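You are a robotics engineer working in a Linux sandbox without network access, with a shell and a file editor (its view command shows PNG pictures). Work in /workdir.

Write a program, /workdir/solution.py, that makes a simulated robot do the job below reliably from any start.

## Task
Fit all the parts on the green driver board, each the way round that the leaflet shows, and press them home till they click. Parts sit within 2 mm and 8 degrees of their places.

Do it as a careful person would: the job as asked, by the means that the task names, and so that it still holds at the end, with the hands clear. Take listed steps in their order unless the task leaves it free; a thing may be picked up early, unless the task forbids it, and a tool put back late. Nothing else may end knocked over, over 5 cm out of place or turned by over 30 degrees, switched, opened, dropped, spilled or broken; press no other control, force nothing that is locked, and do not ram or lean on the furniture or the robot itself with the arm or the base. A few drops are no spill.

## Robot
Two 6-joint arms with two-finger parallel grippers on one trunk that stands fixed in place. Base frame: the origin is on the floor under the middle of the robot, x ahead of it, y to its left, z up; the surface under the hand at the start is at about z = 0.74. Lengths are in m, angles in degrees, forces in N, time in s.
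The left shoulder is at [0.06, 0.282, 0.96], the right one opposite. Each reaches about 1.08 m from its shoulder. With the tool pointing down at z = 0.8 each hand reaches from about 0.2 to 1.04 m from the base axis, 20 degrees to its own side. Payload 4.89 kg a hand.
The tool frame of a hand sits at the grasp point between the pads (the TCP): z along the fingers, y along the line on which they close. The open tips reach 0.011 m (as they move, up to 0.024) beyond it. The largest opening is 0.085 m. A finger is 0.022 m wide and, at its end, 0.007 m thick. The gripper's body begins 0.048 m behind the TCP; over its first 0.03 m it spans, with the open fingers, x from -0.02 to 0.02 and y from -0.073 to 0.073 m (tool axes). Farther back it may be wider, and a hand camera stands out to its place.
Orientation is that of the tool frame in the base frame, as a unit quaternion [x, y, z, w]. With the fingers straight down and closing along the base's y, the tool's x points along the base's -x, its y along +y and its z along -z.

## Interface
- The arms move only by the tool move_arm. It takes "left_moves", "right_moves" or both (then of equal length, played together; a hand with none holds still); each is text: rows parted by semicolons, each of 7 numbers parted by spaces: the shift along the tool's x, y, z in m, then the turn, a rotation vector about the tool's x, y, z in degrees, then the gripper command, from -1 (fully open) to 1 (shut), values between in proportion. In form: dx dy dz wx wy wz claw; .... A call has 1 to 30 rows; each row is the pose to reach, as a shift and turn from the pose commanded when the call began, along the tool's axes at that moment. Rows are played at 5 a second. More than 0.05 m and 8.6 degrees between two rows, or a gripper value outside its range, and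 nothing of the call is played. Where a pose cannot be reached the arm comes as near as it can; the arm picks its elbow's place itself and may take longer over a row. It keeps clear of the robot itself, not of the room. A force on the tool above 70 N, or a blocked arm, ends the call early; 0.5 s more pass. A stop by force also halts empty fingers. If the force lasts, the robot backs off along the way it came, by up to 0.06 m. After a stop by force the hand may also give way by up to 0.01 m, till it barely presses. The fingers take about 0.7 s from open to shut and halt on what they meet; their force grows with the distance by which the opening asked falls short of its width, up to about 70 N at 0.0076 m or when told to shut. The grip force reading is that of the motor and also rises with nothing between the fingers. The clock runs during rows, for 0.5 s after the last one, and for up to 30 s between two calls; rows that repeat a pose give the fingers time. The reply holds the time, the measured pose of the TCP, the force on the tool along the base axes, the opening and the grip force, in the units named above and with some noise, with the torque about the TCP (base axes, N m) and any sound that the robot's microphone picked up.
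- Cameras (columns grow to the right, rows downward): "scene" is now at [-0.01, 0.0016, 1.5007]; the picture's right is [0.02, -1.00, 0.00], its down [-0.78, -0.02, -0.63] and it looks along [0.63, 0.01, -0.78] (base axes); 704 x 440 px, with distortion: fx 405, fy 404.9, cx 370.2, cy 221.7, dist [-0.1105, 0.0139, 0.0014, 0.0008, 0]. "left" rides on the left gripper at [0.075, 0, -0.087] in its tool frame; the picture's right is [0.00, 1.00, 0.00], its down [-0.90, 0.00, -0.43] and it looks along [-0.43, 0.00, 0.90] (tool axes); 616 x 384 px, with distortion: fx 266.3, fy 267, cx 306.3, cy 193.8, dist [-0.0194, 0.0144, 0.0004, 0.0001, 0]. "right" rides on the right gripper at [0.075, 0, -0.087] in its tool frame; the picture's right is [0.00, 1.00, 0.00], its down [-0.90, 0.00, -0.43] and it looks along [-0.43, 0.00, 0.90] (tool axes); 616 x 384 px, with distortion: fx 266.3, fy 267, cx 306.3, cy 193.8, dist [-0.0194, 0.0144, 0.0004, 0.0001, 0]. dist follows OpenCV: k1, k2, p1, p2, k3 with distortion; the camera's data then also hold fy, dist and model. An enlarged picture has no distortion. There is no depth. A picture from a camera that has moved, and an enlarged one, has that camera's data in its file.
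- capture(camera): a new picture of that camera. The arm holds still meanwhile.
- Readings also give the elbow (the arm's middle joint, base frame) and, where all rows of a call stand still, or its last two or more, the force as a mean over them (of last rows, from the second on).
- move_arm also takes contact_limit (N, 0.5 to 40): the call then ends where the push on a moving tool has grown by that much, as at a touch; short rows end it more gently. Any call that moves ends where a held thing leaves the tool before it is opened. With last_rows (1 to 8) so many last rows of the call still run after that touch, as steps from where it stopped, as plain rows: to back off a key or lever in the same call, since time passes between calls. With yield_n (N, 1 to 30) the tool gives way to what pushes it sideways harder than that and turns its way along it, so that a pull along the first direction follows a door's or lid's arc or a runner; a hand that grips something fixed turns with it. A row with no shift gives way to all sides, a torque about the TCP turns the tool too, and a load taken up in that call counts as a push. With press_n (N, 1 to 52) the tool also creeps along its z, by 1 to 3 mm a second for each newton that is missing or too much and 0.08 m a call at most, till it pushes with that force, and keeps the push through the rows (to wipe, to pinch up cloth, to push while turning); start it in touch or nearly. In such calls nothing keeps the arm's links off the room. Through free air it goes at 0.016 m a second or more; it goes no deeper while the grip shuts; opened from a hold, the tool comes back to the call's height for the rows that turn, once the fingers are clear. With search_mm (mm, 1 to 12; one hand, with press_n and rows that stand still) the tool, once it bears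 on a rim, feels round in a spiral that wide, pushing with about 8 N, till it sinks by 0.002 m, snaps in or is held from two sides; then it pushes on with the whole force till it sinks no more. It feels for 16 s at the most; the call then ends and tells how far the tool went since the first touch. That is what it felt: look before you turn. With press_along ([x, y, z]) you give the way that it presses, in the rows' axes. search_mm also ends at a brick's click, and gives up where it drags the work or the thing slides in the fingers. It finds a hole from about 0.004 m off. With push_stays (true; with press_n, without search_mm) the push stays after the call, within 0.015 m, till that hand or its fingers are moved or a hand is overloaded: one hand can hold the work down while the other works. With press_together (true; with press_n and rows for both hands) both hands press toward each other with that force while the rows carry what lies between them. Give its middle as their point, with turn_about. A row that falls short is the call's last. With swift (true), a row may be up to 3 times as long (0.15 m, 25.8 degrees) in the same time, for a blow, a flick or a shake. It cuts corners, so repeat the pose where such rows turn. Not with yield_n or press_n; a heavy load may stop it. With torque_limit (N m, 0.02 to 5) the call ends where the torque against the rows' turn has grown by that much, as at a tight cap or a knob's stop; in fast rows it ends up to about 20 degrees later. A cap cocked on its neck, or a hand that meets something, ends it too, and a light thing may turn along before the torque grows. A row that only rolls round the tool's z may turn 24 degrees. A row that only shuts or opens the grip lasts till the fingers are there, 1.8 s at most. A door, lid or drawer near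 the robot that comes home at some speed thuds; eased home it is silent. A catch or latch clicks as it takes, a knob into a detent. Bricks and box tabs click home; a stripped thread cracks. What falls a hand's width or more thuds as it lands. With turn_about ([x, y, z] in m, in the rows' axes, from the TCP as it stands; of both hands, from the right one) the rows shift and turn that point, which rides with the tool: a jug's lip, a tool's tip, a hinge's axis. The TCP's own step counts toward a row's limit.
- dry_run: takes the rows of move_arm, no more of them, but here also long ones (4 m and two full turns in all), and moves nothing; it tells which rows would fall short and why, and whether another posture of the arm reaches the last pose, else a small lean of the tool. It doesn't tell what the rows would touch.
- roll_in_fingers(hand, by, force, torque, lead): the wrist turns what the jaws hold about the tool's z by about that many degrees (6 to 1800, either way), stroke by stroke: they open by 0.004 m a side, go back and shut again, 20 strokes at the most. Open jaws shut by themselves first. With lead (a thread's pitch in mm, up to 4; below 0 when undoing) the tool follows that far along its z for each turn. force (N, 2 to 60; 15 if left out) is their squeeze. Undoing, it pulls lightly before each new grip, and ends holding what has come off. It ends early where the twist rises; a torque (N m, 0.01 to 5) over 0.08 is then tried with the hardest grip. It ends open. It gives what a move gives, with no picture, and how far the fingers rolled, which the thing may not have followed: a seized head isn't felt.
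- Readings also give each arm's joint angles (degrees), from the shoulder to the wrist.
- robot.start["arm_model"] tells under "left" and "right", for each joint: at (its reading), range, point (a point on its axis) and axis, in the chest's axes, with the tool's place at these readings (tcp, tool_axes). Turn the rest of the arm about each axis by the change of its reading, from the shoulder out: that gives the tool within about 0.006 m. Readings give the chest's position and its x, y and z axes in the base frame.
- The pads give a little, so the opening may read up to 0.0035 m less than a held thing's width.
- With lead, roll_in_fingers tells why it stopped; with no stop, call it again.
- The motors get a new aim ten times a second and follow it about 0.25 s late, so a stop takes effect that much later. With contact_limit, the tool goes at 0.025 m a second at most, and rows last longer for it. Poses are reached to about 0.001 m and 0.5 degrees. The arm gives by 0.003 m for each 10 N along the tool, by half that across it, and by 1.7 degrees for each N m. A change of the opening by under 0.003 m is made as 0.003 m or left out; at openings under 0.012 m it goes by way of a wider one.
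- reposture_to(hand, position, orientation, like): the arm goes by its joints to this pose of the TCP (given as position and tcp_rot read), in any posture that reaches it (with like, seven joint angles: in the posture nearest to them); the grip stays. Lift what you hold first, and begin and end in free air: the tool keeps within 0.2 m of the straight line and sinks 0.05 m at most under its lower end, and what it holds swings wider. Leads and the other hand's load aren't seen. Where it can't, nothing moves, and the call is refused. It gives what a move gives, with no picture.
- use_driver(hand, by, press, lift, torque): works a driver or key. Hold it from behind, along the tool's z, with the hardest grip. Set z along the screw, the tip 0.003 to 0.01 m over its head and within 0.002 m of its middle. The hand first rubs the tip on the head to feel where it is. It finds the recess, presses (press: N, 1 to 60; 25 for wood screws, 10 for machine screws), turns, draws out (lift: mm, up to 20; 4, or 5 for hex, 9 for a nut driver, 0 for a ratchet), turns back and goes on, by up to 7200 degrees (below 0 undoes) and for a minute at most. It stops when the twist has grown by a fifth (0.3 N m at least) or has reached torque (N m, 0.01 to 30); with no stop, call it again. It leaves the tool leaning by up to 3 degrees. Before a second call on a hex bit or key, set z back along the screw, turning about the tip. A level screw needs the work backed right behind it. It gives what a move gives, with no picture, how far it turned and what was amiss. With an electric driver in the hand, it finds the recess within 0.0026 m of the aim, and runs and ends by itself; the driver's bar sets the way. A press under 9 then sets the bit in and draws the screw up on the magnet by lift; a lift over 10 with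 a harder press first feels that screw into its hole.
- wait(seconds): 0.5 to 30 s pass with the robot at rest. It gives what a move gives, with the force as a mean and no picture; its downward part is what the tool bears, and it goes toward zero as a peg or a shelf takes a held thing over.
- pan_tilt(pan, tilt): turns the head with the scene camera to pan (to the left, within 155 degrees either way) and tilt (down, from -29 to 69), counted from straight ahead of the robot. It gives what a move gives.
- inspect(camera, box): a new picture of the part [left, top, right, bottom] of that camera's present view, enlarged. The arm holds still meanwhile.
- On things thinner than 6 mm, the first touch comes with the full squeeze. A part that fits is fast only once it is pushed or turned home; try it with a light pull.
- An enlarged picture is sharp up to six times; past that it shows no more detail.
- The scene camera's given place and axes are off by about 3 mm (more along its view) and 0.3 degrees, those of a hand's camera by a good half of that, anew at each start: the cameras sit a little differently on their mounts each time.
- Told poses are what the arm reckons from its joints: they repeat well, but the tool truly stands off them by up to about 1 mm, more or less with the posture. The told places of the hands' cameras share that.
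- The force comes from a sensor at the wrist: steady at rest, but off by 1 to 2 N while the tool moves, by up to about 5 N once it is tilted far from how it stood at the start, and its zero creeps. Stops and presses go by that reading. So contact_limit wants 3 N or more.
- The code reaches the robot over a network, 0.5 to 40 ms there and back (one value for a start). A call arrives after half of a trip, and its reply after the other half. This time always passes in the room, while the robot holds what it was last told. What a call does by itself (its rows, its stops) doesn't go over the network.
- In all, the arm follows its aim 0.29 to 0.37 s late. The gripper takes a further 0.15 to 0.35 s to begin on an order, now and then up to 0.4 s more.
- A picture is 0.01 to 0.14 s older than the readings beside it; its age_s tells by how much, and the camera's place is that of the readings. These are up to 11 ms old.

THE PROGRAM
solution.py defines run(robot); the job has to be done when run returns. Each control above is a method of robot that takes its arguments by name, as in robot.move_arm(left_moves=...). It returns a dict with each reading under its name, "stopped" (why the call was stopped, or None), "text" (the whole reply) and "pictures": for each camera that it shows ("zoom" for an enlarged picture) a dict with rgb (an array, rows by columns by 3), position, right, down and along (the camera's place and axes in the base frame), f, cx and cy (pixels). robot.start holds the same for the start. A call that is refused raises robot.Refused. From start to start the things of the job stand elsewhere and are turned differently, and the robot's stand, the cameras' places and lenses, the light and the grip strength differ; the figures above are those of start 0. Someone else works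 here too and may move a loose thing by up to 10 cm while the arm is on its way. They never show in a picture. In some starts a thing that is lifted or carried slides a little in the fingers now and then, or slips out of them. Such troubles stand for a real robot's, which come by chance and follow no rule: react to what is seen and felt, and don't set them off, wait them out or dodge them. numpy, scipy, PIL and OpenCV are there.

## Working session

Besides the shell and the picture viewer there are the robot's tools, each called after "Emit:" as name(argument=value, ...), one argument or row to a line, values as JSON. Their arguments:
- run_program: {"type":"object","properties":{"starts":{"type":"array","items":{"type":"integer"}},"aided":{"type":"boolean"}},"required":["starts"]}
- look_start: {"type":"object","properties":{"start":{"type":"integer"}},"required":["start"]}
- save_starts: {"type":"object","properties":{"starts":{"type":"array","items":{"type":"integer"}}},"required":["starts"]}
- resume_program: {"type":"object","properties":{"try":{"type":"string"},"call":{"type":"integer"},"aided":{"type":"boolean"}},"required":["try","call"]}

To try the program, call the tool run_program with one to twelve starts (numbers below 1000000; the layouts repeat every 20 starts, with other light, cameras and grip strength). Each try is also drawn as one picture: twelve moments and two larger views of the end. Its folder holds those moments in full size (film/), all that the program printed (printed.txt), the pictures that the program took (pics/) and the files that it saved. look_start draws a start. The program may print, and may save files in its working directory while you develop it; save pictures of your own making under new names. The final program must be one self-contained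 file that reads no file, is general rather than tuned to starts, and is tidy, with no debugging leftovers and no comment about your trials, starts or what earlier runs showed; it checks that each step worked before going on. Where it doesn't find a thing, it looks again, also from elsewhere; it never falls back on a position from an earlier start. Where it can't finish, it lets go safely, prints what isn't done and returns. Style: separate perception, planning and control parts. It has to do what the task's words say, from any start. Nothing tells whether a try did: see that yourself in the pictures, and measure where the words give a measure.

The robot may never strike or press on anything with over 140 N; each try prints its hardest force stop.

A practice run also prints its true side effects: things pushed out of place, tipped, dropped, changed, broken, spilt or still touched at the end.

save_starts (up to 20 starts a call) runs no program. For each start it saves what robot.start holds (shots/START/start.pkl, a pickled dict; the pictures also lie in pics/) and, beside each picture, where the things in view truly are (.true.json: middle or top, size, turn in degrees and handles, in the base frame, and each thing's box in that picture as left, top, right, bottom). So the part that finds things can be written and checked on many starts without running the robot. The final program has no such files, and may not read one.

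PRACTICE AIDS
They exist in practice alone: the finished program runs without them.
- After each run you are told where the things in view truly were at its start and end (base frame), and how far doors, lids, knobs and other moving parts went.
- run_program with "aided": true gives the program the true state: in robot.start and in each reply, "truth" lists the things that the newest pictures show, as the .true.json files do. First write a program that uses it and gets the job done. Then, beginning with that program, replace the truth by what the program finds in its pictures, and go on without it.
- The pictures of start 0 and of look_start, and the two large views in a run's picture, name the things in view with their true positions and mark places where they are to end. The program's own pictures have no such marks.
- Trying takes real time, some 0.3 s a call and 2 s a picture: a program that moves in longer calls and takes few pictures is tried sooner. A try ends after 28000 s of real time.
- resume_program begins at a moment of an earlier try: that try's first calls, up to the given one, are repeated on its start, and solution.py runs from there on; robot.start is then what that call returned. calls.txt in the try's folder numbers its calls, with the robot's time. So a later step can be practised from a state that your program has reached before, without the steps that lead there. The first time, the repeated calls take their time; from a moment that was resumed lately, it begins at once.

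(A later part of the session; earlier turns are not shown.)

```bash
cd /workdir; cat src/c_models.py
```

```text
@dataclass
class Hold:
    """A pair of opposite faces that the fingers can close on."""
    heading: float      # direction of closing, from the part's x axis
    width: float
    half_length: float  # the faces' extent across the direction of closing ...
    bottom: float       # ... and along the part's z
    top: float
    middle: tuple = (0, 0)
    lowest: float = -99  # the pads must stay above this z


@dataclass(eq=False)
class Kind:
    """A sort of part."""
    name: str
    colour: int
    solids: list
    holds: list
    sides: tuple             # the part's axes that can point up while it lies on a side
    ways_round: int = 1      # how many turns about z leave it the same
    spare_lean: tuple = (0,)  # leans from which it settles upright; empty if it cannot stand
    seat_height: float = 30
    press_at: tuple = (0, 0)

    def __post_init__(self):
        self.shape = Shape(self.solids)
        self.symmetries = [turn(Z, 360 * i / self.ways_round) for i in range(self.ways_round)]


def plug(name, colour, ways):
    width = 5 * ways
    places = 5 * (np.arange(ways) - (ways - 1) / 2)
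    tongue = np.array([(sx * (width / 2 - 0.9 - inset), sy * (3.05 - inset), z) for sx in (-1, 1) for sy in (-1, 1)
                       for inset, z in ((0.9, 0), (0, 0.9), (0, 6))])
    solids = [block(colour, 0, 0, width, 12, 6, 18.8, 0.5), Solid(tongue, colour),
              *[block(DARK, x, 6.02, 3.3, 0.04, 9, 14.4) for x in places],
              *[disc(PALE, x, -1.5, 3.55, 18.8, 19.05) for x in places]]
    return Kind(name, colour, solids, [Hold(0, width, 6, 6, 18.8), Hold(90, 12, width / 2, 6, 18.8)], (X, -X, Y, -Y))


CONTROLLER = Kind(
    "controller", BLUE,
    [block(BLUE, -2, 0, 45, 18, 8.5, 10.1, 0.2), *header(0, 7.6, 14, X), *header(0, -7.6, 14, X),
     block(PALE, -20.4, 0, 8.1, 7.6, 10.1, 14.1, 0.5), block(PALE, -10.3, 0, 3.3, 3.3, 10.1, 11),
     block(DARK, -1, 0, 8, 8, 10.1, 11.1), block(PALE, 11.4, 0, 4.5, 4.5, 10.1, 12)],
    [Hold(90, 18, 11, 7, 10.1), Hold(0, 45, 9, 8.5, 10.1, (-2, 0))], (Y + 0.12 * Z, -Y + 0.12 * Z), press_at=(-2, 0))
DRIVER = Kind(
    "driver", RED,
    [block(RED, 0, 0, 16, 20.6, 8.5, 10.1, 0.2), *header(6.35, 0, 8, Y), *header(-6.35, 0, 8, Y),
     block(PALE, 0, 3, 8.8, 12, 10.1, 21.9), disc(YELLOW, 0, -7.1, 4.7, 10.1, 12.1, 0.3)],
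    [Hold(0, 8.8, 6, 11, 21.9, (0, 3), 11.6), Hold(90, 20.6, 8, 6, 10.1), Hold(0, 16, 10, 8.5, 10.1)],
    (X - 0.29 * Z, -X - 0.29 * Z), spare_lean=(0, 6, 12), press_at=(0, 3))
DISPLAY = Kind(
    "display", BLUE,
    [block(BLUE, 0, 0, 27.9, 27.9, 8.5, 10.1, 0.2), *header(0, 12, 7, X), *header(10.45, -12, 2, X),
     *header(-10.45, -12, 2, X), block(DARK, 0, -1, 26.6, 16.8, 10.1, 12.1),
     block(ORANGE, 0, -11.7, 12, 4.6, 10.1, 10.4)],
    [Hold(0, 27.9, 11, 7.5, 10.1), Hold(90, 27.9, 11, 7.5, 10.1)], (Y + 0.18 * Z,))
RELAY = Kind(
    "relay", BLUE, [block(BLUE, 0, 0, 15.6, 19, 8.5, 24, 0.5), *header(5.8, 0, 6, Y), *header(-5.8, 0, 6, Y)],
    [Hold(0, 15.6, 9.5, 8.5, 24), Hold(90, 19, 7.8, 8.5, 24)], (X, Y), ways_round=2)
FUSE = Kind(
    "fuse", YELLOW,
    [block(YELLOW, 0, 0, 18.2, 4.1, 6, 16.5, 0.4), block(YELLOW, 0, 0, 18.8, 5, 16.5, 18.5, 0.4),
     block(PALE, 4.6, 0, 5.2, 0.8, 0, 6), block(PALE, -4.6, 0, 5.2, 0.8, 0, 6)],
    [Hold(0, 18.5, 2.2, 9, 18.5), Hold(90, 5, 9, 12, 18.5)], (Y + 0.05 * Z,), ways_round=2, spare_lean=())
GREEN_PLUG = plug("green plug", GREEN, 3)
ORANGE_PLUG = plug("orange plug", ORANGE, 2)
KNOB = Kind(
    "knob", DARK,
    [disc(DARK, 0, 0, 17.1, 0, 11.6, 0.2), disc(PALE, 0, 0, 12.6, 15, 15.3),
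     Solid(np.vstack([disc(DARK, 0, 0, 16.4, 11.6, 12).points, disc(DARK, 0, 0, 14.9, 14.6, 15).points]), DARK)],
    [Hold(heading, 17, 3, 1, 11.6) for heading in (0, 45, 90, 135)], (Y,), ways_round=24, seat_height=37)
KINDS = (CONTROLLER, DRIVER, DISPLAY, RELAY, FUSE, GREEN_PLUG, ORANGE_PLUG, KNOB)


@dataclass(eq=False)
class Seat:
    """A place on the board and the kind of part that belongs there."""
    label: str
    kind: Kind
    x: float
    y: float

    @property
    def pose(self):
        return shift(self.x, self.y, self.kind.seat_height)


# The leaflet's steps, in its order.
SEATS = (Seat("CONTROLLER", CONTROLLER, -66, -42),
         Seat("BASE", DRIVER, 8, 8), Seat("SHOULDER", DRIVER, 48, 8), Seat("ELBOW", DRIVER, 88, 8),
         Seat("DISPLAY", DISPLAY, 2, -42), Seat("RELAYS, far", RELAY, -40, 48), Seat("RELAYS, near", RELAY, -40, 8),
         Seat("FUSE", FUSE, -86, 8),
         Seat("BASE", GREEN_PLUG, 8, 52), Seat("SHOULDER", GREEN_PLUG, 48, 52), Seat("ELBOW", GREEN_PLUG, 88, 52),
         Seat("6 V IN", ORANGE_PLUG, -86, 52), Seat("SPEED", KNOB, 52, -42), Seat("TRIM", KNOB, 90, -42))

TABLE_HEIGHT = 740
MAT_TOP, PRINT_TOP, SOCKET_TOP = 8, 28, 36


def socket_solids(seat):
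    """What stands on the board to take a part."""
    kind, x, y = seat.kind, seat.x, seat.y
    if kind is KNOB:
        return [block(BLUE, x, y, 12, 12, PRINT_TOP, SOCKET_TOP, 0.3), disc(PALE, x, y, 5.95, SOCKET_TOP, 43.8),
                disc(PALE, x, y, 4.5, 43.8, 45.3)]
    single = {FUSE: (DARK, 18.8, 5.9), GREEN_PLUG: (GREEN, 17.8, 10.6), ORANGE_PLUG: (ORANGE, 12.8, 10.6)}
    if kind in single:
        return [block(single[kind][0], x, y, *single[kind][1:], PRINT_TOP, SOCKET_TOP)]
    strips = [solid.bounds for solid in kind.solids if solid.colour == DARK and solid.bounds[0, 2] == 6]
    marks = [disc(YELLOW, x, y - 14.5, 4.3, PRINT_TOP, PRINT_TOP + 0.05)] if kind is DRIVER else []
    return marks + [block(DARK, *((low + high) / 2)[:2] + (x, y), *(high - low)[:2] + 2.3, PRINT_TOP, SOCKET_TOP)
                    for low, high in strips]


BOARD_SOLIDS = [block(LACQUER, 0, 0, 220, 140, PRINT_TOP - 1.6, PRINT_TOP),
                *[solid for seat in SEATS for solid in socket_solids(seat)],
                *[disc(DARK, x, 27, 6, PRINT_TOP, 35) for x in (28, 68)],
                *[disc(PALE, x, 27, 5, 35, 35.1) for x in (28, 68)],
                *[disc(PALE, x, y, 4.1, PRINT_TOP, 29.5) for x in (-105, 105) for y in (-65, 65)]]
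BASE_PLATE = block(DARK, 0, 0, 240, 160, MAT_TOP, 14)
MAT = block(PALE, 0, 0, 620, 320, 0, MAT_TOP)
STANDS = [block(DARK, x, y, width, depth, MAT_TOP, 15) for x, y, width, depth in (
    (160, 55, 24, 16.6), (210, 55, 24, 16.6), (260, 55, 24, 16.6), (-200, 55, 19, 16.6), (-272, -15, 12, 25.2))]
# Room that is left to whatever stands beside and behind the mat.
KEEP_OUT = [block(PALE, -500, 5, 302, 310, 0, 84), block(PALE, -520, 5, 270, 280, 0, 135),
            block(PALE, 490, 5, 316, 260, 0, 48),
            *[block(PALE, 0, y + 100, 600, 200, 0, (y - 160) * 1.37) for y in range(170, 370, 10)]]


def tip_reach(gap):
    """How far the fingertips stand beyond the TCP at an opening."""
    return float(np.interp(gap, (0, 9, 17, 25, 34, 42.5, 53, 64, 75, 85),
                           (24.2, 24.5, 24.4, 24, 23.1, 22.2, 20.3, 17.8, 14.6, 11)))


def pad_solids(gap):
    """The two finger pads as the camera sees them, in the tool's frame."""
    tip = tip_reach(gap)
    outline = [(6.1 + 4.75 * np.cos(a), tip - 4.75 + 4.75 * np.sin(a)) for a in np.linspace(0, np.pi / 2, 5)]
    return [Solid(np.array([(sx * x, side * (gap / 2 + y), z) for x, z in outline + [(10.85, tip - 30)]
                            for sx in (-1, 1) for y in (-0.2, 6.35)]), DARK) for side in (-1, 1)]


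def finger_solids(gap):
    """Boxes round both pads, the plates behind them and the links that carry them."""
    tip, inner = tip_reach(gap), gap / 2
    spans = ((11, 0, 6.6, 38, 0), (8, 6.6, 13, 40, 7), (14, 0, 25, 62, 38))
    return [block(DARK, 0, side * (inner + (near + far) / 2), 2 * half, far - near, tip - back, tip - front)
            for half, near, far, back, front in spans for side in (-1, 1)]


# Knuckles, body, flange, side box and camera.
HAND_SOLIDS = [block(DARK, 0, 0, 36, 110, -60, -34), block(DARK, 0, 0, 40, 146, -92, -52),
               block(DARK, 0, 0, 76, 84, -200, -100), block(DARK, -43, 0, 26, 40, -124, -83),
               block(DARK, 69, 0, 62, 34, -130, -85)]
```

```bash
cd /workdir; cat src/d_vision.py
```

```text
# ======================================================================================
# Perception: fitting known shapes to pictures
# ======================================================================================

HUES = {BLUE: (196, 240), RED: (-18, 11), GREEN: (105, 162), ORANGE: (14, 35), YELLOW: (38, 64)}


def colour_maps(rgb):
    """For each colour, how well each pixel matches it (0 to 1)."""
    hue, _, value = cv2.split(cv2.cvtColor(rgb, cv2.COLOR_RGB2HSV))
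    saturation = (value - rgb.min(2)) / (value + 8)
    maps = np.zeros((8,) + value.shape, np.float32)
    for colour, (low, high) in HUES.items():
        off = np.abs((hue - (low + high) / 2 + 180) % 360 - 180) - (high - low) / 2
        least = 0.33 if colour in (ORANGE, YELLOW) else 0.22
        maps[colour] = ramp(off, 9, 0) * ramp(saturation, least, least + 0.14)
    plain = 1 - maps.max(0)
    maps[DARK] = plain * ramp(value / np.percentile(value, 65), 0.7, 0.45)
    maps[PALE] = plain - maps[DARK]
    maps[LACQUER] = maps[GREEN]
    return maps


class Layer:
    """A picture at one resolution, with its pinhole camera."""

    def __init__(self, rgb, camera, f, centre, covers=()):
        self.rgb, self.camera, self.f, self.centre = rgb, camera, f, np.asarray(centre, float)
        self.covers = covers
        self.size = np.array(rgb.shape[1::-1])
        self._reduced = {1: self}

    @cached_property
    def maps(self):
        return colour_maps(self.rgb)

    @cached_property
    def seen(self):
        """The pixels that the hand and what it holds leave free."""
        return ~self.mask(self.covers, 1.5 * self.f / 110 + 1)

    def mask(self, outlines, border):
        """The pixels within a border of any of these convex sets of points."""
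        mask = np.zeros(self.size[::-1], np.uint8)
        for points in outlines:
            hull = cv2.convexHull(np.round(self.project(points)).astype(np.int32))
            cv2.fillConvexPoly(mask, hull, 1)
            cv2.polylines(mask, [hull], True, 1, max(1, round(2 * border)))
        return mask > 0

    def reduced(self, factor):
        if factor not in self._reduced:
            width, height = self.size // factor
            rgb = cv2.resize(self.rgb[:height * factor, :width * factor], (width, height), interpolation=cv2.INTER_AREA)
            self._reduced[factor] = Layer(rgb, self.camera, self.f / factor, (self.centre + 0.5) / factor - 0.5, self.covers)
        return self._reduced[factor]

    def at_grain(self, grain, point):
        """The layer whose pixels are about grain mm wide at a point."""
        return self.reduced(max(1, round(grain / self.grain(point))))

    def grain(self, point):
        return np.linalg.norm(point - self.camera[:3, 3]) / self.f

    def project(self, points):
        local = apply(inverse(self.camera), points)
        return local[..., :2] / np.maximum(local[..., 2:], 1) * self.f + self.centre

    def ray(self, pixel):
        return unit(self.camera[:3, :3] @ np.append((pixel - self.centre) / self.f, 1))

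    def on_level(self, pixel, height):
        ray = self.ray(pixel)
        return self.camera[:3, 3] + ray * (height - self.camera[2, 3]) / ray[2]

    def shows(self, pixels, border=0):
        return np.all((pixels >= border) & (pixels <= self.size - 1 - border), axis=-1)


def draw(shape, pose, layer, size=None, corner=(0, 0)):
    """Picture of which solid shows where (-1 for none), and each solid's outline as point numbers."""
    pixels = (layer.project(apply(pose, shape.points)) - corner).astype(np.float32)
    eye = apply(inverse(pose), layer.camera[:3, 3])
    behind = (eye[shape.split_axis] > shape.split_at) == shape.split_below
    width, height = layer.size if size is None else size
    canvas = np.full((height, width), -1, np.int16)
    fixed = np.round(pixels * 16).astype(np.int32)
    low, high = (bound.reduceat(pixels, shape.starts[:-1]) for bound in (np.minimum, np.maximum))
    shown = np.all((high >= 0) & (low < (width, height)), axis=1)
    overlap = np.all((low[:, None] < high[None]) & (low[None] < high[:, None]), axis=2)
    behind &= overlap & shown
    np.fill_diagonal(behind, False)
    outlines = {}
    scale = 1 / layer.grain(apply(pose, shape.middle))
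    while shown.any():
        covered = behind[shown].sum(0)
        for index in np.flatnonzero(shown & (covered == covered[shown].min())):
            first, last = shape.starts[index:index + 2]
            outline = first + cv2.convexHull(pixels[first:last], returnPoints=False)[:, 0]
            cv2.fillConvexPoly(canvas, fixed[outline], int(index), shift=4)
            border = round(2 * shape.roundings[index] * scale - 1)
            if border > 1:
                cv2.polylines(canvas, [fixed[outline]], True, int(index), border, shift=4)
            outlines[index] = outline
            shown[index] = False
    return canvas, outlines


def sample(image, pixels):
    pixels = pixels.astype(np.float32)
    return cv2.remap(image, pixels[..., 0], pixels[..., 1], cv2.INTER_LINEAR, borderMode=cv2.BORDER_REPLICATE)


@dataclass
class Edges:
    """Points on a shape's visible outlines, and how far along its normal the picture shows each."""
    points: np.ndarray
    normals: np.ndarray
    offsets: np.ndarray
    strengths: np.ndarray
    solids: np.ndarray


def outline_points(shape, pose, layer, fine):
    """Visible outline points: places, pixels, outward normals, their solids and the colours outside."""
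    canvas, outlines = draw(shape, pose, layer)
    sides = [(a, b, index) for index, outline in outlines.items() if fine or not shape.slender[index]
             for a, b in zip(outline, np.roll(outline, -1))]
    if not sides:
        return None
    first, second, solids = np.array(sides).T
    corners = apply(pose, shape.points)
    corner_pixels = layer.project(corners)
    along = corner_pixels[second] - corner_pixels[first]
    lengths = np.linalg.norm(along, axis=1)
    counts = np.round(lengths / np.where(shape.slender[solids], 20, 5 if fine else 2.5) + 0.2).astype(int)
    side = np.repeat(np.arange(len(counts)), counts)
    share = ((np.arange(len(side)) - np.repeat(np.cumsum(counts) - counts, counts) + 0.5) / counts[side])[:, None]
    points = corners[first[side]] * (1 - share) + corners[second[side]] * share
    normals = along[side][:, ::-1] * (1, -1) / lengths[side, None]
    solids = solids[side]
    depths = apply(inverse(layer.camera), points)[:, 2]
    pixels = layer.project(points) + normals * (shape.roundings[solids] * layer.f / depths)[:, None]
    inner, outer = (tuple(np.clip(np.round(pixels + step * normals), 0, layer.size - 1).astype(int).T[::-1])
                    for step in (-1.5, 2))
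    inside, outside = canvas[inner], canvas[outer]
    beyond = np.where(outside < 0, -1, shape.colours[outside])
    keep = layer.shows(pixels, 3) & layer.seen[outer] & (inside == solids) & (beyond != shape.colours[solids])
    return (points[keep], pixels[keep], normals[keep], solids[keep], beyond[keep]) if keep.any() else None


def find_edges(shape, pose, layer, reach, fine):
    """Look along each outline normal, up to reach pixels, for the edge that the shape predicts there."""
    found = outline_points(shape, pose, layer, fine)
    if found is None:
        return None
    points, pixels, normals, solids, beyond = found
    width = 2
    steps = np.arange(-reach - width, reach + width) + 0.5
    lines = pixels[:, None] + steps[None, :, None] * normals[:, None]

    def two_sides(profile):
        sums = np.cumsum(np.insert(profile, 0, 0, axis=1), axis=1) / width
        means = sums[:, width:] - sums[:, :-width]
        return means[:, :-width], means[:, width:]

    inner, outer = two_sides(sample(layer.rgb, lines))
    contrast = np.linalg.norm(inner - outer, axis=2) / ((inner + outer).mean(2) + 20)
    own, other = np.zeros((2,) + lines.shape[:2], np.float32)
    for colour in np.unique(np.append(shape.colours[solids], beyond[beyond >= 0])):
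        profile = sample(layer.maps[colour], lines)
        own[shape.colours[solids] == colour] = profile[shape.colours[solids] == colour]
        other[beyond == colour] = profile[beyond == colour]
    (own_in, own_out), (other_in, other_out) = two_sides(own), two_sides(other)
    fitting = 0.15 + 0.35 * own_in + 0.5 * np.clip(own_in - own_out + other_out - other_in, -1, 1)
    response = np.tanh(2 * contrast) * np.maximum(fitting, 0)
    places = np.arange(-reach, reach + 1)
    best = np.clip((response * np.exp(-0.7 * (places / reach) ** 2)).argmax(1), 1, 2 * reach - 1)
    rows = np.arange(len(best))
    before, peak, after = (contrast[rows, best + i] for i in (-1, 0, 1))
    fraction = np.clip(0.5 * (after - before) / np.maximum(2 * peak - before - after, 1e-6), -1, 1)
    return Edges(points, normals, places[best] + fraction, response[rows, best], solids)


def edge_slopes(edges, layer, pivot):
    """How each edge's offset (mm) answers to a shift and to a turn (radians) of the shape about a pivot."""
    local = apply(inverse(layer.camera), edges.points)
    lean = -(edges.normals * local[:, :2]).sum(1) / local[:, 2]
    slopes = np.column_stack([edges.normals, lean]) @ layer.camera[:3, :3].T
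    return np.hstack([slopes, np.cross(edges.points - pivot, slopes)]), edges.offsets * local[:, 2] / layer.f


WIDE_FIT = ((0.7, 7, 4), (0.35, 5, 3), (0.12, 5, 3))
NEAR_FIT = ((0.35, 7, 3), (0.12, 5, 3))


def fit_pose(shape, pose, views, stages=WIDE_FIT, slack=(20, 20, 20, 40, 40, 40), axes=np.eye(4), pivot=None):
    """Move a pose till the shape's outlines lie on the pictures' edges.

    Stages are (pixel size in mm, reach in pixels, rounds).  Slack is how far the given pose may
    be off along and about some axes.
    """
    local_pivot = shape.middle if pivot is None else apply(inverse(pose), pivot)
    give = np.kron(np.eye(2), axes[:3, :3]) / (np.array(slack) * ([1] * 3 + [np.pi / 180] * 3))
    stiffness = give @ give.T
    moved = np.zeros(6)
    for grain, reach, rounds in stages:
        for _ in range(rounds):
            centre = apply(pose, local_pivot)
            slopes, offsets, weights = [], [], []
            for view in views:
                layer = view.at_grain(grain, apply(pose, shape.middle))
                edges = find_edges(shape, pose, layer, reach, fine=grain < 0.3)
                if edges is not None:
                    slope, offset = edge_slopes(edges, layer, centre)
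                    slopes.append(slope), offsets.append(offset), weights.append(edges.strengths)
            if not slopes:
                return pose
            slopes, offsets, weights = np.vstack(slopes), np.hstack(offsets), np.hstack(weights)
            step = np.zeros(6)
            for spread in grain * np.array([reach, reach / 2, 2, 1.5]):
                trust = weights / (1 + ((offsets - slopes @ step) / spread) ** 2) / (6 * grain) ** 2
                step = np.linalg.solve(slopes.T @ (slopes * trust[:, None]) + stiffness,
                                       slopes.T @ (offsets * trust) - stiffness @ moved)
            moved += step
            pose = shift(step[:3]) @ about(centre, turn(step[3:], np.degrees(np.linalg.norm(step[3:])))) @ pose
    return pose


def colour_gain(layer, colour):
    """What a pixel adds to a fit if the shape puts this colour there."""
    if colour == PALE:
        return (1.1 * layer.maps[PALE] - 1) * layer.seen
    return (2 * layer.maps[colour] - 1) * (0.6 if colour == DARK else 1) * layer.seen


def rate_pose(shape, pose, views):
    """How well the pictures bear a pose out: (evidence to rank poses by, quality from 0 to 1)."""
    centre = apply(pose, shape.middle)
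    evidence, quality = 0.0, []
    for view in views:
        layer = view.at_grain(0.2, centre)
        grain = layer.grain(centre)
        canvas, _ = draw(shape, pose, layer)
        edges = find_edges(shape, pose, layer, 4, fine=True)
        if edges is None:
            return -np.inf, 0.0
        colours = np.where((canvas < 0) | ~layer.seen, -1, shape.colours[canvas])
        support = np.exp(-(edges.offsets * grain / max(0.3, 1.3 * grain)) ** 2) * ramp(edges.strengths, 0.03, 0.15)
        evidence += grain ** 2 * sum(colour_gain(layer, c)[colours == c].sum() for c in np.unique(shape.colours))
        evidence += 5 * grain * (support - 0.4).sum()
        match = sum(layer.maps[c][colours == c].sum() for c in np.unique(shape.colours)) / (colours >= 0).sum()
        quality.append(support.mean() * ramp(match, 0.2, 0.6))
    return evidence / len(views), float(np.mean(quality))


def meeting_point(origins, rays):
    """The point nearest to some rays, and its distance from them."""
    flats = [np.eye(3) - np.outer(ray, ray) for ray in rays]
    point = np.linalg.solve(sum(flats), sum(flat @ origin for flat, origin in zip(flats, origins)))
    return point, max(np.linalg.norm(flat @ (point - origin)) for flat, origin in zip(flats, origins))


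def match_attitudes(shape, attitudes, views, guess, reach, grain=0.65):
    """Slide the shape's picture, in each attitude, to where it fits best: [(score, pose)], best first."""
    colours = np.unique(shape.colours)
    windows = []
    for view in views:
        layer = view.at_grain(grain, guess)
        half, play = (int(np.ceil(length / layer.grain(guess))) for length in (shape.radius + 1, reach))
        pixel = layer.project(guess)
        corner = np.round(pixel).astype(int) - half
        move = np.float32([[1, 0, play - corner[0]], [0, 1, play - corner[1]]])
        gains = cv2.warpAffine(np.dstack([colour_gain(layer, c) for c in colours]), move, (2 * (half + play) + 1,) * 2)
        windows.append((layer, pixel, corner, half, play, gains))
    matches = []
    for attitude in attitudes:
        pose = shift(guess) @ attitude @ shift(-shape.middle)
        score, rays = 0.0, []
        for layer, pixel, corner, half, play, gains in windows:
            canvas, _ = draw(shape, pose, layer, (2 * half + 1,) * 2, corner)
            stencil = (np.where(canvas < 0, -1, shape.colours[canvas])[..., None] == colours).astype(np.float32)
            _, best, _, place = cv2.minMaxLoc(cv2.matchTemplate(gains, stencil, cv2.TM_CCORR))
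            score += best * layer.grain(guess) ** 2 / len(views)
            rays.append(layer.ray(pixel + np.array(place) - play))
        if len(views) > 1:
            middle, miss = meeting_point([view.camera[:3, 3] for view in views], rays)
        else:
            middle, miss = views[0].on_level(views[0].project(views[0].camera[:3, 3] + 100 * rays[0]), guess[2]), 0
        matches.append((score - 8 * miss, shift(middle - guess) @ pose))
    return sorted(matches, key=lambda match: -match[0])
```

```bash
cd /workdir; cat src/e_scene.py
```

```text
# ======================================================================================
# Perception: the camera, the board and the parts
# ======================================================================================

@dataclass(eq=False)
class Thing:
    """A loose thing.  Its kind and pose are known once it has been looked at closely."""
    colour: int
    outline: np.ndarray
    kind: Kind = None
    pose: np.ndarray = None

    @property
    def middle(self):
        if self.kind:
            return apply(self.pose, self.kind.shape.middle)
        return (self.outline.min(0) + self.outline.max(0)) / 2

    @property
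    def length(self):
        return np.linalg.norm(self.outline[:, None, :2] - self.outline[None, :, :2], axis=2).max()


def corners_of(solid):
    low, high = solid.bounds
    return (low + high) / 2 + CORNERS * (high - low)


def edge_support(shape, pose, views, tolerance):
    """The share of a shape's outline that has an edge within about that many mm."""
    shares = []
    for view in views:
        centre = apply(pose, shape.middle)
        layer = view.at_grain(0.2, centre)
        edges = find_edges(shape, pose, layer, 4, fine=True)
        if edges is not None:
            misses = edges.offsets * layer.grain(centre) / tolerance
            shares.append(np.exp(-misses ** 2) * ramp(edges.strengths, 0.03, 0.15))
    return float(np.hstack(shares).mean()) if shares else 0.0


def find_camera_fix(views, tool):
    """From pictures of the open fingers: (how well they fit, the camera's true pose in its told one)."""
    pads, camera = Shape(pad_solids(85.1)), views[0].camera
    fits = []
    for start in itertools.product((-1.5, 1.5), (-1.5, 1.5), (-3, 0, 3)):
        pose = fit_pose(pads, tool @ shift(start), views, ((0.7, 6, 3), (0.35, 5, 2), (0.12, 5, 3)),
                        (3, 3, 3, 0.1, 0.1, 0.1), pivot=camera[:3, 3])
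        fits.append((edge_support(pads, pose, views, 0.25), pose))
    support, pose = max(fits, key=lambda fit: fit[0])
    return support, inverse(camera) @ tool @ inverse(pose) @ camera


def white_balance(views, board):
    """Gains that give the mat its usual colour in these pictures."""
    points = apply(board, [(x, y, MAT_TOP) for x in range(-300, 300, 6) for y in range(-150, 150, 6)
                           if abs(x) > 135 or abs(y) > 95])
    samples = [sample(view.rgb, view.project(points)[None])[0][view.shows(view.project(points))] for view in views]
    grey = np.median(np.vstack(samples), axis=0)
    return np.float32(grey[1] * np.array([0.94, 1, 1.02]) / grey)


def board_shape(fitted):
    """The board with the parts that are on it."""
    parts = [Solid(apply(seat.pose, solid.points), solid.colour, solid.rounding) for seat in fitted
             for solid in seat.kind.solids if solid.bounds[1, 2] + seat.kind.seat_height > SOCKET_TOP + 0.1]
    return Shape(BOARD_SOLIDS + parts)


def find_board(views):
    """The board's pose from wide pictures, or None."""
    shape = board_shape([])
    guesses = []
    for view in views:
        green = cv2.morphologyEx(np.uint8((view.maps[GREEN] > 0.5) & view.seen), cv2.MORPH_CLOSE, np.ones((5, 5)))
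        count, _, stats, centres = cv2.connectedComponentsWithStats(cv2.erode(green, np.ones((7, 7))))
        guesses += [(stats[i, cv2.CC_STAT_AREA], view, centres[i]) for i in range(1, count)]
    attitudes = [turn(Z, heading) for heading in range(0, 360, 6)]
    for _, view, pixel in sorted(guesses, key=lambda guess: -guess[0])[:3]:
        guess = view.on_level(pixel, TABLE_HEIGHT + shape.middle[2])
        fits = []
        for _, pose in match_attitudes(shape, attitudes, [view], guess, 70, grain=2.5)[:4]:
            pose = fit_pose(shape, pose, views, ((2.5, 6, 5), (1.2, 5, 5)), (20, 20, 2, 0.1, 0.1, 10))
            fits.append((*rate_pose(shape, pose, [view]), pose))
        _, quality, pose = max(fits, key=lambda fit: fit[0])
        if quality > 0.42:
            return pose
    return None


def find_things(views, board):
    """Blobs of the parts' colours on the table and the mat."""
    found = []
    for view in views:
        grain = view.grain(view.on_level(view.size / 2, board[2, 3]))
        fixed = [apply(board, corners_of(solid)) for solid in [BOARD_SOLIDS[0], BASE_PLATE] + STANDS]
        allowed = view.seen & ~view.mask([np.vstack(fixed[:2])], 2 / grain)
        allowed &= view.mask([apply(board, corners_of(block(PALE, -3, -95, 674, 530, 0, 0)))], 0)
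        value = view.rgb.max(2)
        surround = cv2.medianBlur(np.uint8(np.clip(value, 0, 255)), int(32 / grain) * 2 + 1)
        vivid = (view.maps[BLUE:YELLOW + 1].max(0) > 0.5) & (np.ptp(view.rgb, axis=2) > 0.13 * surround) & allowed
        dark = (value < 0.68 * surround) & allowed & ~view.mask(fixed[2:], 3 / grain)
        blobs = cv2.morphologyEx(np.uint8(vivid | dark), cv2.MORPH_CLOSE, round_kernel(4 / grain))
        blobs = filled(blobs, 300 / grain ** 2)
        blobs = cv2.morphologyEx(blobs, cv2.MORPH_OPEN, round_kernel(4.5 / grain))
        count, labels = cv2.connectedComponents(blobs)
        for label in range(1, count):
            inside = labels == label
            areas = {colour: (inside & vivid & (view.maps[colour] > 0.5)).sum() * grain ** 2 for colour in HUES}
            colour = max(areas, key=lambda c: areas[c] * (8 if c == RED else 1))
            if areas[colour] < (6 if colour == RED else 40):
                colour = DARK
            pixels = cv2.convexHull(cv2.findNonZero(np.uint8(inside)))[:, 0]
            level = board[2, 3] + 9 + floor_at(board, view.on_level(pixels.mean(0), board[2, 3] + 12))
            thing = Thing(colour, np.array([view.on_level(pixel, level) for pixel in pixels]))
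            cut = not (view.shows(pixels, 2).all() and view.seen[cv2.dilate(np.uint8(inside), None) > 0].all())
            area = inside.sum() * grain ** 2
            if thing.length < 90 and area > 50 and (colour != DARK or (area > 150 and thing.length < 40)):
                found.append((cut, view.ray(pixels.mean(0))[2], thing))
    things = []
    for cut, _, thing in sorted(found, key=lambda entry: entry[:2]):
        if all(np.linalg.norm(thing.middle - other.middle) > (24 if cut else 15) for other in things):
            things.append(thing)
    return things


def floor_at(board, point):
    """Height of the mat or the table under a point, above the table."""
    return MAT_TOP if np.all(np.abs(apply(inverse(board), point)[:2]) < MAT.bounds[1, :2]) else 0


def round_kernel(diameter):
    return cv2.getStructuringElement(cv2.MORPH_ELLIPSE, (int(diameter / 2) * 2 + 1,) * 2)


def filled(mask, largest):
    """A mask with its holes up to that area filled."""
    _, labels, stats, _ = cv2.connectedComponentsWithStats(1 - mask, connectivity=4)
    return mask | np.uint8(stats[labels, cv2.CC_STAT_AREA] < largest)


def attitudes_of(kind):
    """Ways in which a part may lie, each at several headings."""
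    ups = [Z, -Z, *kind.sides, *[up for up in (X, -X, Y, -Y) if all(up @ side < 0.9 for side in kind.sides)]]
    attitudes = []
    for index, up in enumerate(ups):
        if any(angle_between(apply(same, up), other) < 20 for same in kind.symmetries for other in ups[:index]):
            continue
        span = 360 / kind.ways_round if index < 2 else 360
        attitudes += [turn(Z, heading) @ align(up, Z) for heading in np.arange(0, span, 15)]
    return attitudes


def variants_of(kind, pose):
    """A pose turned over in the ways that leave a part looking much the same."""
    middle = kind.shape.middle
    return [pose @ about(middle, turn(axis, angle)) for axis, angle in ((Z, 180), (X, 180), (Y, 180), (Z, 90), (Z, -90))]


def recognise(kinds, views, guess):
    """Which of the kinds lies near a point, and how: (kind, pose, quality)."""
    fits = []
    for kind in kinds:
        tried = []
        for _, pose in match_attitudes(kind.shape, attitudes_of(kind), views, guess, 14):
            if all(np.linalg.norm(turn_between(pose, other)) > 20 for other in tried):
                tried.append(pose)
                pose = fit_pose(kind.shape, pose, views)
                fits.append((*rate_pose(kind.shape, pose, views), kind, pose))
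            if len(tried) == 4:
                break
    _, _, kind, best = max(fits, key=lambda fit: fit[0])
    for pose in [best] + variants_of(kind, best):
        pose = fit_pose(kind.shape, pose, views)
        fits.append((*rate_pose(kind.shape, pose, views), kind, pose))
    _, quality, kind, pose = max(fits, key=lambda fit: fit[0])
    if kind is KNOB and angle_between(pose[:3, 2], Z) > 10:
        across = apply(inverse(pose), pose[:3, 3] + np.cross(Z, pose[:3, 2]))
        pose = pose @ turn(Z, np.degrees(np.arctan2(across[1], across[0])))
    return kind, pose, quality


def confirm(kind, pose, view):
    """A lying part's pose as one more picture shows it, or None if it is not there."""
    seen = fit_pose(kind.shape, pose, [view], ((0.5, 6, 3), *NEAR_FIT), (3, 3, 0.4, 1, 1, 4))
    moved = np.linalg.norm(apply(seen, kind.shape.middle) - apply(pose, kind.shape.middle))
    return seen if moved < 4 and rate_pose(kind.shape, seen, [view])[1] > GOOD_FIT else None


def find_in_hand(kind, held, tool, view):
    """A held part's pose in the tool's frame and the quality of the fit.  The pads fix three of its freedoms."""
    pose = fit_pose(kind.shape, tool @ held, [view], WIDE_FIT, (2, 0.4, 0.8, 0.5, 5, 0.5), tool)
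    return inverse(tool) @ pose, rate_pose(kind.shape, pose, [view])[1]


def refine_board(board, fitted, view):
    """The board's pose as a closer picture shows it, and the quality of the fit."""
    shape = board_shape(fitted)
    centre = view.on_level(view.size / 2, board[2, 3] + SOCKET_TOP)
    pose = fit_pose(shape, board, [view], ((0.7, 6, 3), (0.35, 5, 2), (0.2, 4, 3)), (5, 5, 1, 0.2, 0.2, 2), pivot=centre)
    return pose, edge_support(shape, pose, [view], 0.4)


GOOD_FIT = 0.3
```

```bash
cd /workdir; cat src/f_planning.py
```

```text
# ======================================================================================
# Planning
# ======================================================================================

class Chain:
    """An arm's geometry: a turret, two links in an upright plane and an offset wrist."""

    def __init__(self, start, side):
        model = start["arm_model"][side]
        points = np.array(model["point"]) * 1000 + np.array(start["chest position"]) * 1000
        axes = np.array(model["axis"])
        tcp = np.array(model["tcp"]) * 1000 + np.array(start["chest position"]) * 1000

        def across(a, b):
            return np.linalg.norm(np.cross(points[b] - points[a], axes[1]))

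        self.base = points[0]
        self.outward = np.sign(self.base[1])
        self.upper_arm, self.forearm = across(1, 3), across(3, 4)
        self.offset = (points[6] - points[0]) @ axes[1]
        self.tool_length = (points[5] - tcp) @ -np.array(model["tool_axes"][2])
        self.wrist_link = abs((points[6] - points[5]) @ axes[5])
        self.roll_limit = model["range"][6][1] - 6

    def wrist(self, places, directions):
        """For tools at places, pointing in directions: the wrist, the plane's normal and the wrist link's way."""
        wrist = places - self.tool_length * directions
        flat = wrist[..., :2] - self.base[:2]
        distance = np.maximum(np.linalg.norm(flat, axis=-1), abs(self.offset) + 1)
        heading = np.arctan2(flat[..., 1], flat[..., 0]) - np.arcsin(self.offset / distance)
        normal = np.stack([-np.sin(heading), np.cos(heading), 0 * heading], axis=-1)
        link = np.cross(directions, normal)
        return wrist, normal, link / np.linalg.norm(link, axis=-1, keepdims=True)

    def roll(self, poses):
        _, _, link = self.wrist(poses[..., :3, 3], poses[..., :3, 2])
        return np.degrees(np.arctan2((poses[..., :3, 1] * link).sum(-1), -(poses[..., :3, 0] * link).sum(-1)))

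    def tool(self, place, direction, roll):
        _, _, link = self.wrist(place, direction)
        return frame(-link, np.cross(link, direction), direction, place) @ turn(Z, roll)

    def survey(self, poses):
        """For each tool pose: how much reach is left (negative if out of bounds), and the wrist's joints."""
        wrist, normal, link = self.wrist(poses[:, :3, 3], poses[:, :3, 2])
        joint = wrist - self.wrist_link * link
        forearm_end = joint - self.offset * normal
        stretch = np.linalg.norm(forearm_end - self.base, axis=1)
        spare = np.minimum(self.upper_arm + self.forearm - 8 - stretch, stretch - 230)
        allowed = (np.abs(self.roll(poses)) < self.roll_limit) & (np.abs((poses[:, :3, 2] * normal).sum(1)) < 0.93)
        allowed &= (np.minimum(wrist[:, 1] * self.outward, poses[:, 1, 3] * self.outward) > -280) & (wrist[:, 0] > 260)
        return np.where(allowed, spare, -1), np.stack([wrist, joint, forearm_end], axis=1)


def surface_points(solid, spacing):
    low, high = solid.bounds
    grid = np.array(np.meshgrid(*[np.linspace(a, b, int(np.ceil((b - a) / spacing)) + 1) for a, b in zip(low, high)]))
    grid = grid.reshape(3, -1).T
    return grid[(np.isclose(grid, low) | np.isclose(grid, high)).any(1)]


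TIGHT, SNUG, ROOMY, WIDE, ARM = range(5)
SIDE_MARGINS = (1.2, 3.5, 6, 12, 62)
TOP_MARGINS = np.array([0.4, 0.4, 2, 3, 62])


@cache
def hand_points(gap):
    """Points on the hand, and for each the margin that it needs."""
    pads, plates, links = np.array(finger_solids(gap)).reshape(3, 2)
    groups = ((pads, 3, TIGHT), (plates, 5, SNUG), (links, 8, ROOMY), (HAND_SOLIDS, 16, WIDE))
    points = [(surface_points(solid, spacing), margin) for solids, spacing, margin in groups for solid in solids]
    return np.vstack([p for p, _ in points]), np.hstack([np.full(len(p), margin) for p, margin in points])


class Terrain:
    """Height maps of all that stands on the table, each widened by a margin."""
    CORNER, SIZE = np.array([0, -900]), np.array([1400, 1800])

    def __init__(self, board, fitted, things):
        solids = [*board_shape(fitted).solids, BASE_PLATE, MAT, *STANDS, *KEEP_OUT]
        outlines = [apply(board, corners_of(solid)) for solid in solids]
        for thing in things:
            if thing.kind:
                outlines += [apply(thing.pose, corners_of(solid)) for solid in thing.kind.solids]
            else:
                outlines.append(np.vstack([thing.outline + (x, y, 15) for x in (-3, 3) for y in (-3, 3)]))
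        self.table = board[2, 3]
        self.maps = np.full((len(SIDE_MARGINS), *self.SIZE), self.table, np.float32)
        for points in sorted(outlines, key=lambda points: points[:, 2].max()):
            hull = cv2.convexHull(np.round((points[:, :2] - self.CORNER)[:, ::-1] * 8).astype(np.int32))
            for heights, margin in zip(self.maps, SIDE_MARGINS):
                cv2.fillConvexPoly(heights, hull, points[:, 2].max(), shift=3)
                cv2.polylines(heights, [hull], True, points[:, 2].max(), round(2 * margin - 0.5), shift=3)

    def height(self, points, margins):
        cells = np.clip(np.rint(points[..., :2] - self.CORNER).astype(np.int32), 0, self.SIZE - 1)
        return self.maps[margins, cells[..., 0], cells[..., 1]]

    def room(self, points, margins):
        """For each set of points, the least height that any has to spare."""
        return (points[..., 2] - self.height(points, margins) - TOP_MARGINS[margins]).min(-1)


def placed(poses, points):
    """The points as each of the poses puts them."""
    return points @ poses[:, :3, :3].transpose(0, 2, 1) + poses[:, None, :3, 3]


def pose_costs(chain, terrain, poses, gap):
    """What speaks against each tool pose; infinite where it is out of reach or touches something."""
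    spare, joints = chain.survey(poses)
    costs = np.where((spare > 0) & (terrain.room(joints, ARM) > 0), ramp(spare, 40, 0), np.inf)
    live = np.flatnonzero(costs < np.inf)
    points, margins = hand_points(round(gap))
    for first in range(0, len(live), 200):
        chosen = live[first:first + 200]
        world = placed(poses[chosen], points)
        fingers, body = margins <= SNUG, margins > SNUG
        room = terrain.room(world[:, body], margins[body])
        touches = (terrain.room(world[:, fingers], margins[fingers]) < 0) | (room < 0)
        cramped = terrain.room(world[:, fingers], margins[fingers] + 1) < -1.7
        costs[chosen] += np.where(touches, np.inf, 0.6 * cramped + 0.6 * ramp(room, 15, 0))
    return costs


@cache
def grips_of(kind):
    """For each of a kind's holds: (hold, tool poses in the part's frame, their costs)."""
    grips = []
    for hold in kind.holds:
        height = hold.top - hold.bottom
        face = np.array([(x, z) for x in np.linspace(-1, 1, 9) * hold.half_length * 8 / 9
                         for z in np.linspace(-0.5, 0.5, 7) * height * 6 / 7])
        area = 2 * hold.half_length * height
        tip = tip_reach(hold.width)
        centre = shift(*hold.middle, hold.bottom + height / 2) @ turn(Z, hold.heading) @ frame(Y, X, -Z)
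        offsets = np.array([(x, 0, z) for x in np.arange(-10, 11, 2) for z in np.append(np.arange(0.5, 7, 0.5), range(7, 17))])
        pad = np.array([(x, 0, tip - z) for x in (-11, 11) for z in (0, 38)])
        poses, costs = [], []
        for lean in range(-175, 181, 5):
            swing = turn(Y, lean)
            points = apply(inverse(swing), np.insert(face, 1, 0, axis=1)) - offsets[:, None]
            beyond = np.maximum(np.stack([np.abs(points[..., 0]) - 7, points[..., 2] + 4]), 0)
            touching = np.hypot(*beyond) < 4
            cover = touching.mean(1) * area / min(area, 120)
            lever = np.linalg.norm(touching @ face, axis=1) / np.maximum(touching.sum(1), 1)
            tools = centre @ swing @ np.array([shift(offset - tip * Z) for offset in offsets])
            keep = (cover > 0.3) & (placed(tools, pad)[..., 2].min(1) > hold.lowest)
            cost = 3 * ramp(cover, 1, 0) ** 2 + 0.1 * lever + 0.03 * np.abs(offsets[:, 0]) + 0.02 * offsets[:, 2]
            poses += [tools[keep], tools[keep] @ turn(Z, 180)]
            costs += [cost[keep]] * 2
        grips.append((hold, np.vstack(poses), np.hstack(costs) + (0.3 if hold is not kind.holds[0] else 0)))
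    return grips


FINGER_PLAY = 6


@cache
def tip_points(gap):
    """A few points on the fingertips, for a first sifting of grips."""
    tip = tip_reach(gap)
    return np.array([(x, side * (gap / 2 + y), tip - z) for side in (-1, 1) for y in (0, 6.6)
                     for x, z in ((-11, 0), (-4, 0), (4, 0), (11, 0), (-11, 7), (11, 7), (-11, 14), (11, 14))])


def lean_of(tools):
    return np.degrees(np.arccos(np.clip(-tools[..., 2, 2], -1, 1)))


def tips_clear(terrain, tools, width):
    """Which tool poses are not too flat and have room for the fingertips, open or shut."""
    clear = lean_of(tools) < 66
    for gap in (width, width + FINGER_PLAY):
        clear[clear] = terrain.room(placed(tools[clear], tip_points(gap)), TIGHT) > 0
    return clear


@dataclass
class Move:
    """Take a part with one arm and bring it to a target pose."""
    side: str
    hold: Hold
    grip: np.ndarray
    target: np.ndarray
    seats: bool
    cost: float


def best_move(chains, terrain, kind, pose, goals, seats, max_lean=66):
    """The cheapest way to bring a part to one of the goals, or None.

    Each goal is (cost, target poses); its targets differ only in ways that leave the fingertips
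    the same room, so the first of them stands for all in sifting the grips.
    """
    best = None
    for hold, grips, grip_costs in grips_of(kind):
        gap = hold.width + FINGER_PLAY
        takeable = np.flatnonzero(tips_clear(terrain, pose @ grips, hold.width))
        for goal_cost, targets in goals:
            tools = targets[0] @ grips[takeable]
            chosen = takeable[tips_clear(terrain, tools, hold.width) & (lean_of(tools) <= max_lean)]
            leans = lean_of(pose @ grips[chosen]), lean_of(targets[0] @ grips[chosen])
            costs = goal_cost + grip_costs[chosen] + sum((lean / 70) ** 2 for lean in leans)
            _, ways = np.unique(np.round(grips[chosen, :3, :3].reshape(-1, 9), 2), axis=0, return_inverse=True)
            few = [i for way in np.unique(ways) for i in sorted(np.flatnonzero(ways == way), key=costs.__getitem__)[:3]]
            chosen, costs = chosen[few], costs[few]
            for side, chain in chains.items():
                totals = costs + pose_costs(chain, terrain, pose @ grips[chosen], gap)
                totals += 0.4 * ramp(-chain.outward * pose[1, 3], -100, 300)
                for i in np.argsort(totals)[:12]:
                    if totals[i] >= (best.cost if best else np.inf):
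                        break
                    tools = targets @ grips[chosen[i]]
                    effort = np.linalg.norm(targets[:, :2, 3] - pose[:2, 3], axis=1) / 1000
                    effort += np.abs(chain.roll(tools) - chain.roll(pose @ grips[chosen[i]])) / 1000
                    ends = totals[i] + effort + pose_costs(chain, terrain, tools, gap)
                    if ends.min() < (best.cost if best else np.inf):
                        best = Move(side, hold, grips[chosen[i]], targets[ends.argmin()], seats, ends.min())
    return best


def resting(kind, up, place, heading):
    """The pose of a part that has an axis up and its lowest point on a place's level, its middle above that."""
    attitude = turn(Z, heading) @ align(up, Z)
    lowest = min(apply(attitude, solid.points)[:, 2].min() - solid.rounding for solid in kind.solids)
    return shift(place[:2] - apply(attitude, kind.shape.middle)[:2], place[2] - lowest) @ attitude


def free_places(board, terrain):
    """Places on the bare table before the mat with nothing near them."""
    places = apply(board, [(x, y, 0) for y in (-215, -265) for x in range(-210, 211, 70)])
    places = places[places[:, 0] > 370]
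    ring = np.array([(r * np.cos(a), r * np.sin(a), 0) for r in (0, 20, 38) for a in np.arange(12) * np.pi / 6])
    return places[terrain.height(places[:, None] + ring, WIDE).max(1) < terrain.table + 1]


def plan_move(chains, terrain, board, kind, pose, seat):
    """The next move that brings a part nearer to its seat, or None."""
    seated = [(0, (board @ seat.pose @ same)[None]) for same in kind.symmetries[::3 if kind is KNOB else 1]]
    move = best_move(chains, terrain, kind, pose, seated, True, 2 if kind.spare_lean else 50)
    places = free_places(board, terrain)
    if move or not len(places):
        return move

    def goal(cost, up):
        return cost, np.array([resting(kind, up, place, heading) for place in places for heading in range(0, 360, 30)])

    upright = [goal(lean / 12, apply(turn(Y, sign * lean), Z)) for lean in kind.spare_lean for sign in {1, -1 if lean else 1}]
    on_side = [goal(0, up) for up in {tuple(np.round(apply(same, unit(side)), 3)) for side in kind.sides
                                      for same in kind.symmetries[:1 if kind is KNOB else None]}]
    return (best_move(chains, terrain, kind, pose, upright, False)
            or best_move(chains, terrain, kind, pose, on_side, False))


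def straight(start, end, step=45, swing=8):
    """Poses along the straight way between two poses."""
    count = max(np.linalg.norm(end[:3, 3] - start[:3, 3]) / step, np.linalg.norm(turn_between(start, end)) / swing)
    count = max(1, int(np.ceil(count)))
    return [blend(start, end, (i + 1) / count) for i in range(count)]


def route(chain, terrain, start, end, gap, load=None):
    """Poses that lead from one tool pose to another, as low as the terrain allows."""
    shares = np.linspace(0, 1, 61)[:, None]
    places = start[:3, 3] + shares * (end[:3, 3] - start[:3, 3])
    directions = start[:3, 2] + shares * (end[:3, 2] - start[:3, 2])
    rolls = chain.roll(start) + shares[:, 0] * (chain.roll(end) - chain.roll(start))
    poses = np.array([chain.tool(place, unit(way), roll) for place, way, roll in zip(places, directions, rolls)])
    points, _ = hand_points(round(gap))
    points = points[::3] if load is None else np.vstack([points[::3], load])
    needed = poses[:, 2, 3] + 6 - np.minimum(terrain.room(placed(poses, points), WIDE),
                                             terrain.room(chain.survey(poses)[1], ARM))
    poses[:, 2, 3] = np.maximum(poses[:, 2, 3], needed.max())
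    rows = straight(start, poses[0]) if poses[0, 2, 3] > start[2, 3] + 1 else []
    rows += rows[-1:]
    last = poses[0]
    for pose, following in zip(poses[1:], poses[2:]):
        if np.linalg.norm(following[:3, 3] - last[:3, 3]) > 46 or np.linalg.norm(turn_between(last, following)) > 8.3:
            rows += straight(last, pose, 48, 8.4)
            last = pose
    rows += straight(last, poses[-1], 48, 8.4)
    if poses[-1, 2, 3] > end[2, 3] + 1:
        rows += [poses[-1]] + straight(poses[-1], end)
    return rows + [end]


def viewpoints(chains, mounts, terrain, point):
    """An arm and two tool poses, a quarter turn apart, from which its camera has a clear view of a point."""
    options = []
    for side, chain in chains.items():
        for height in (75, 110, 160):
            tools = np.array([shift(point + height * Z) @ turn(Z, heading) @ frame(-X, Y, -Z) @ shift(10, 0, 0)
                              for heading in range(0, 360, 15)])
            cameras = (tools @ mounts[side])[:, :3, 3]
            sight = point + 4 * Z + (cameras - point)[:, None] * np.linspace(0.1, 0.9, 20)[:, None]
            costs = pose_costs(chain, terrain, tools, VIEWING_GAP) + 2 * (terrain.room(sight, ROOMY) < 0)
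            rolls = chain.roll(tools)
            costs += np.abs(rolls) / 400 + height / 100 + 0.4 * ramp(-chain.outward * point[1], -100, 300)
            options += [(costs[i] + costs[i - 6], side, tools[i], tools[i - 6]) for i in range(24)
                        if abs(rolls[i] - rolls[i - 6]) < 180]
    cost, side, *tools = min(options, key=lambda option: option[0])
    return (side, tools) if cost < np.inf else None


VIEWING_GAP = 50
```

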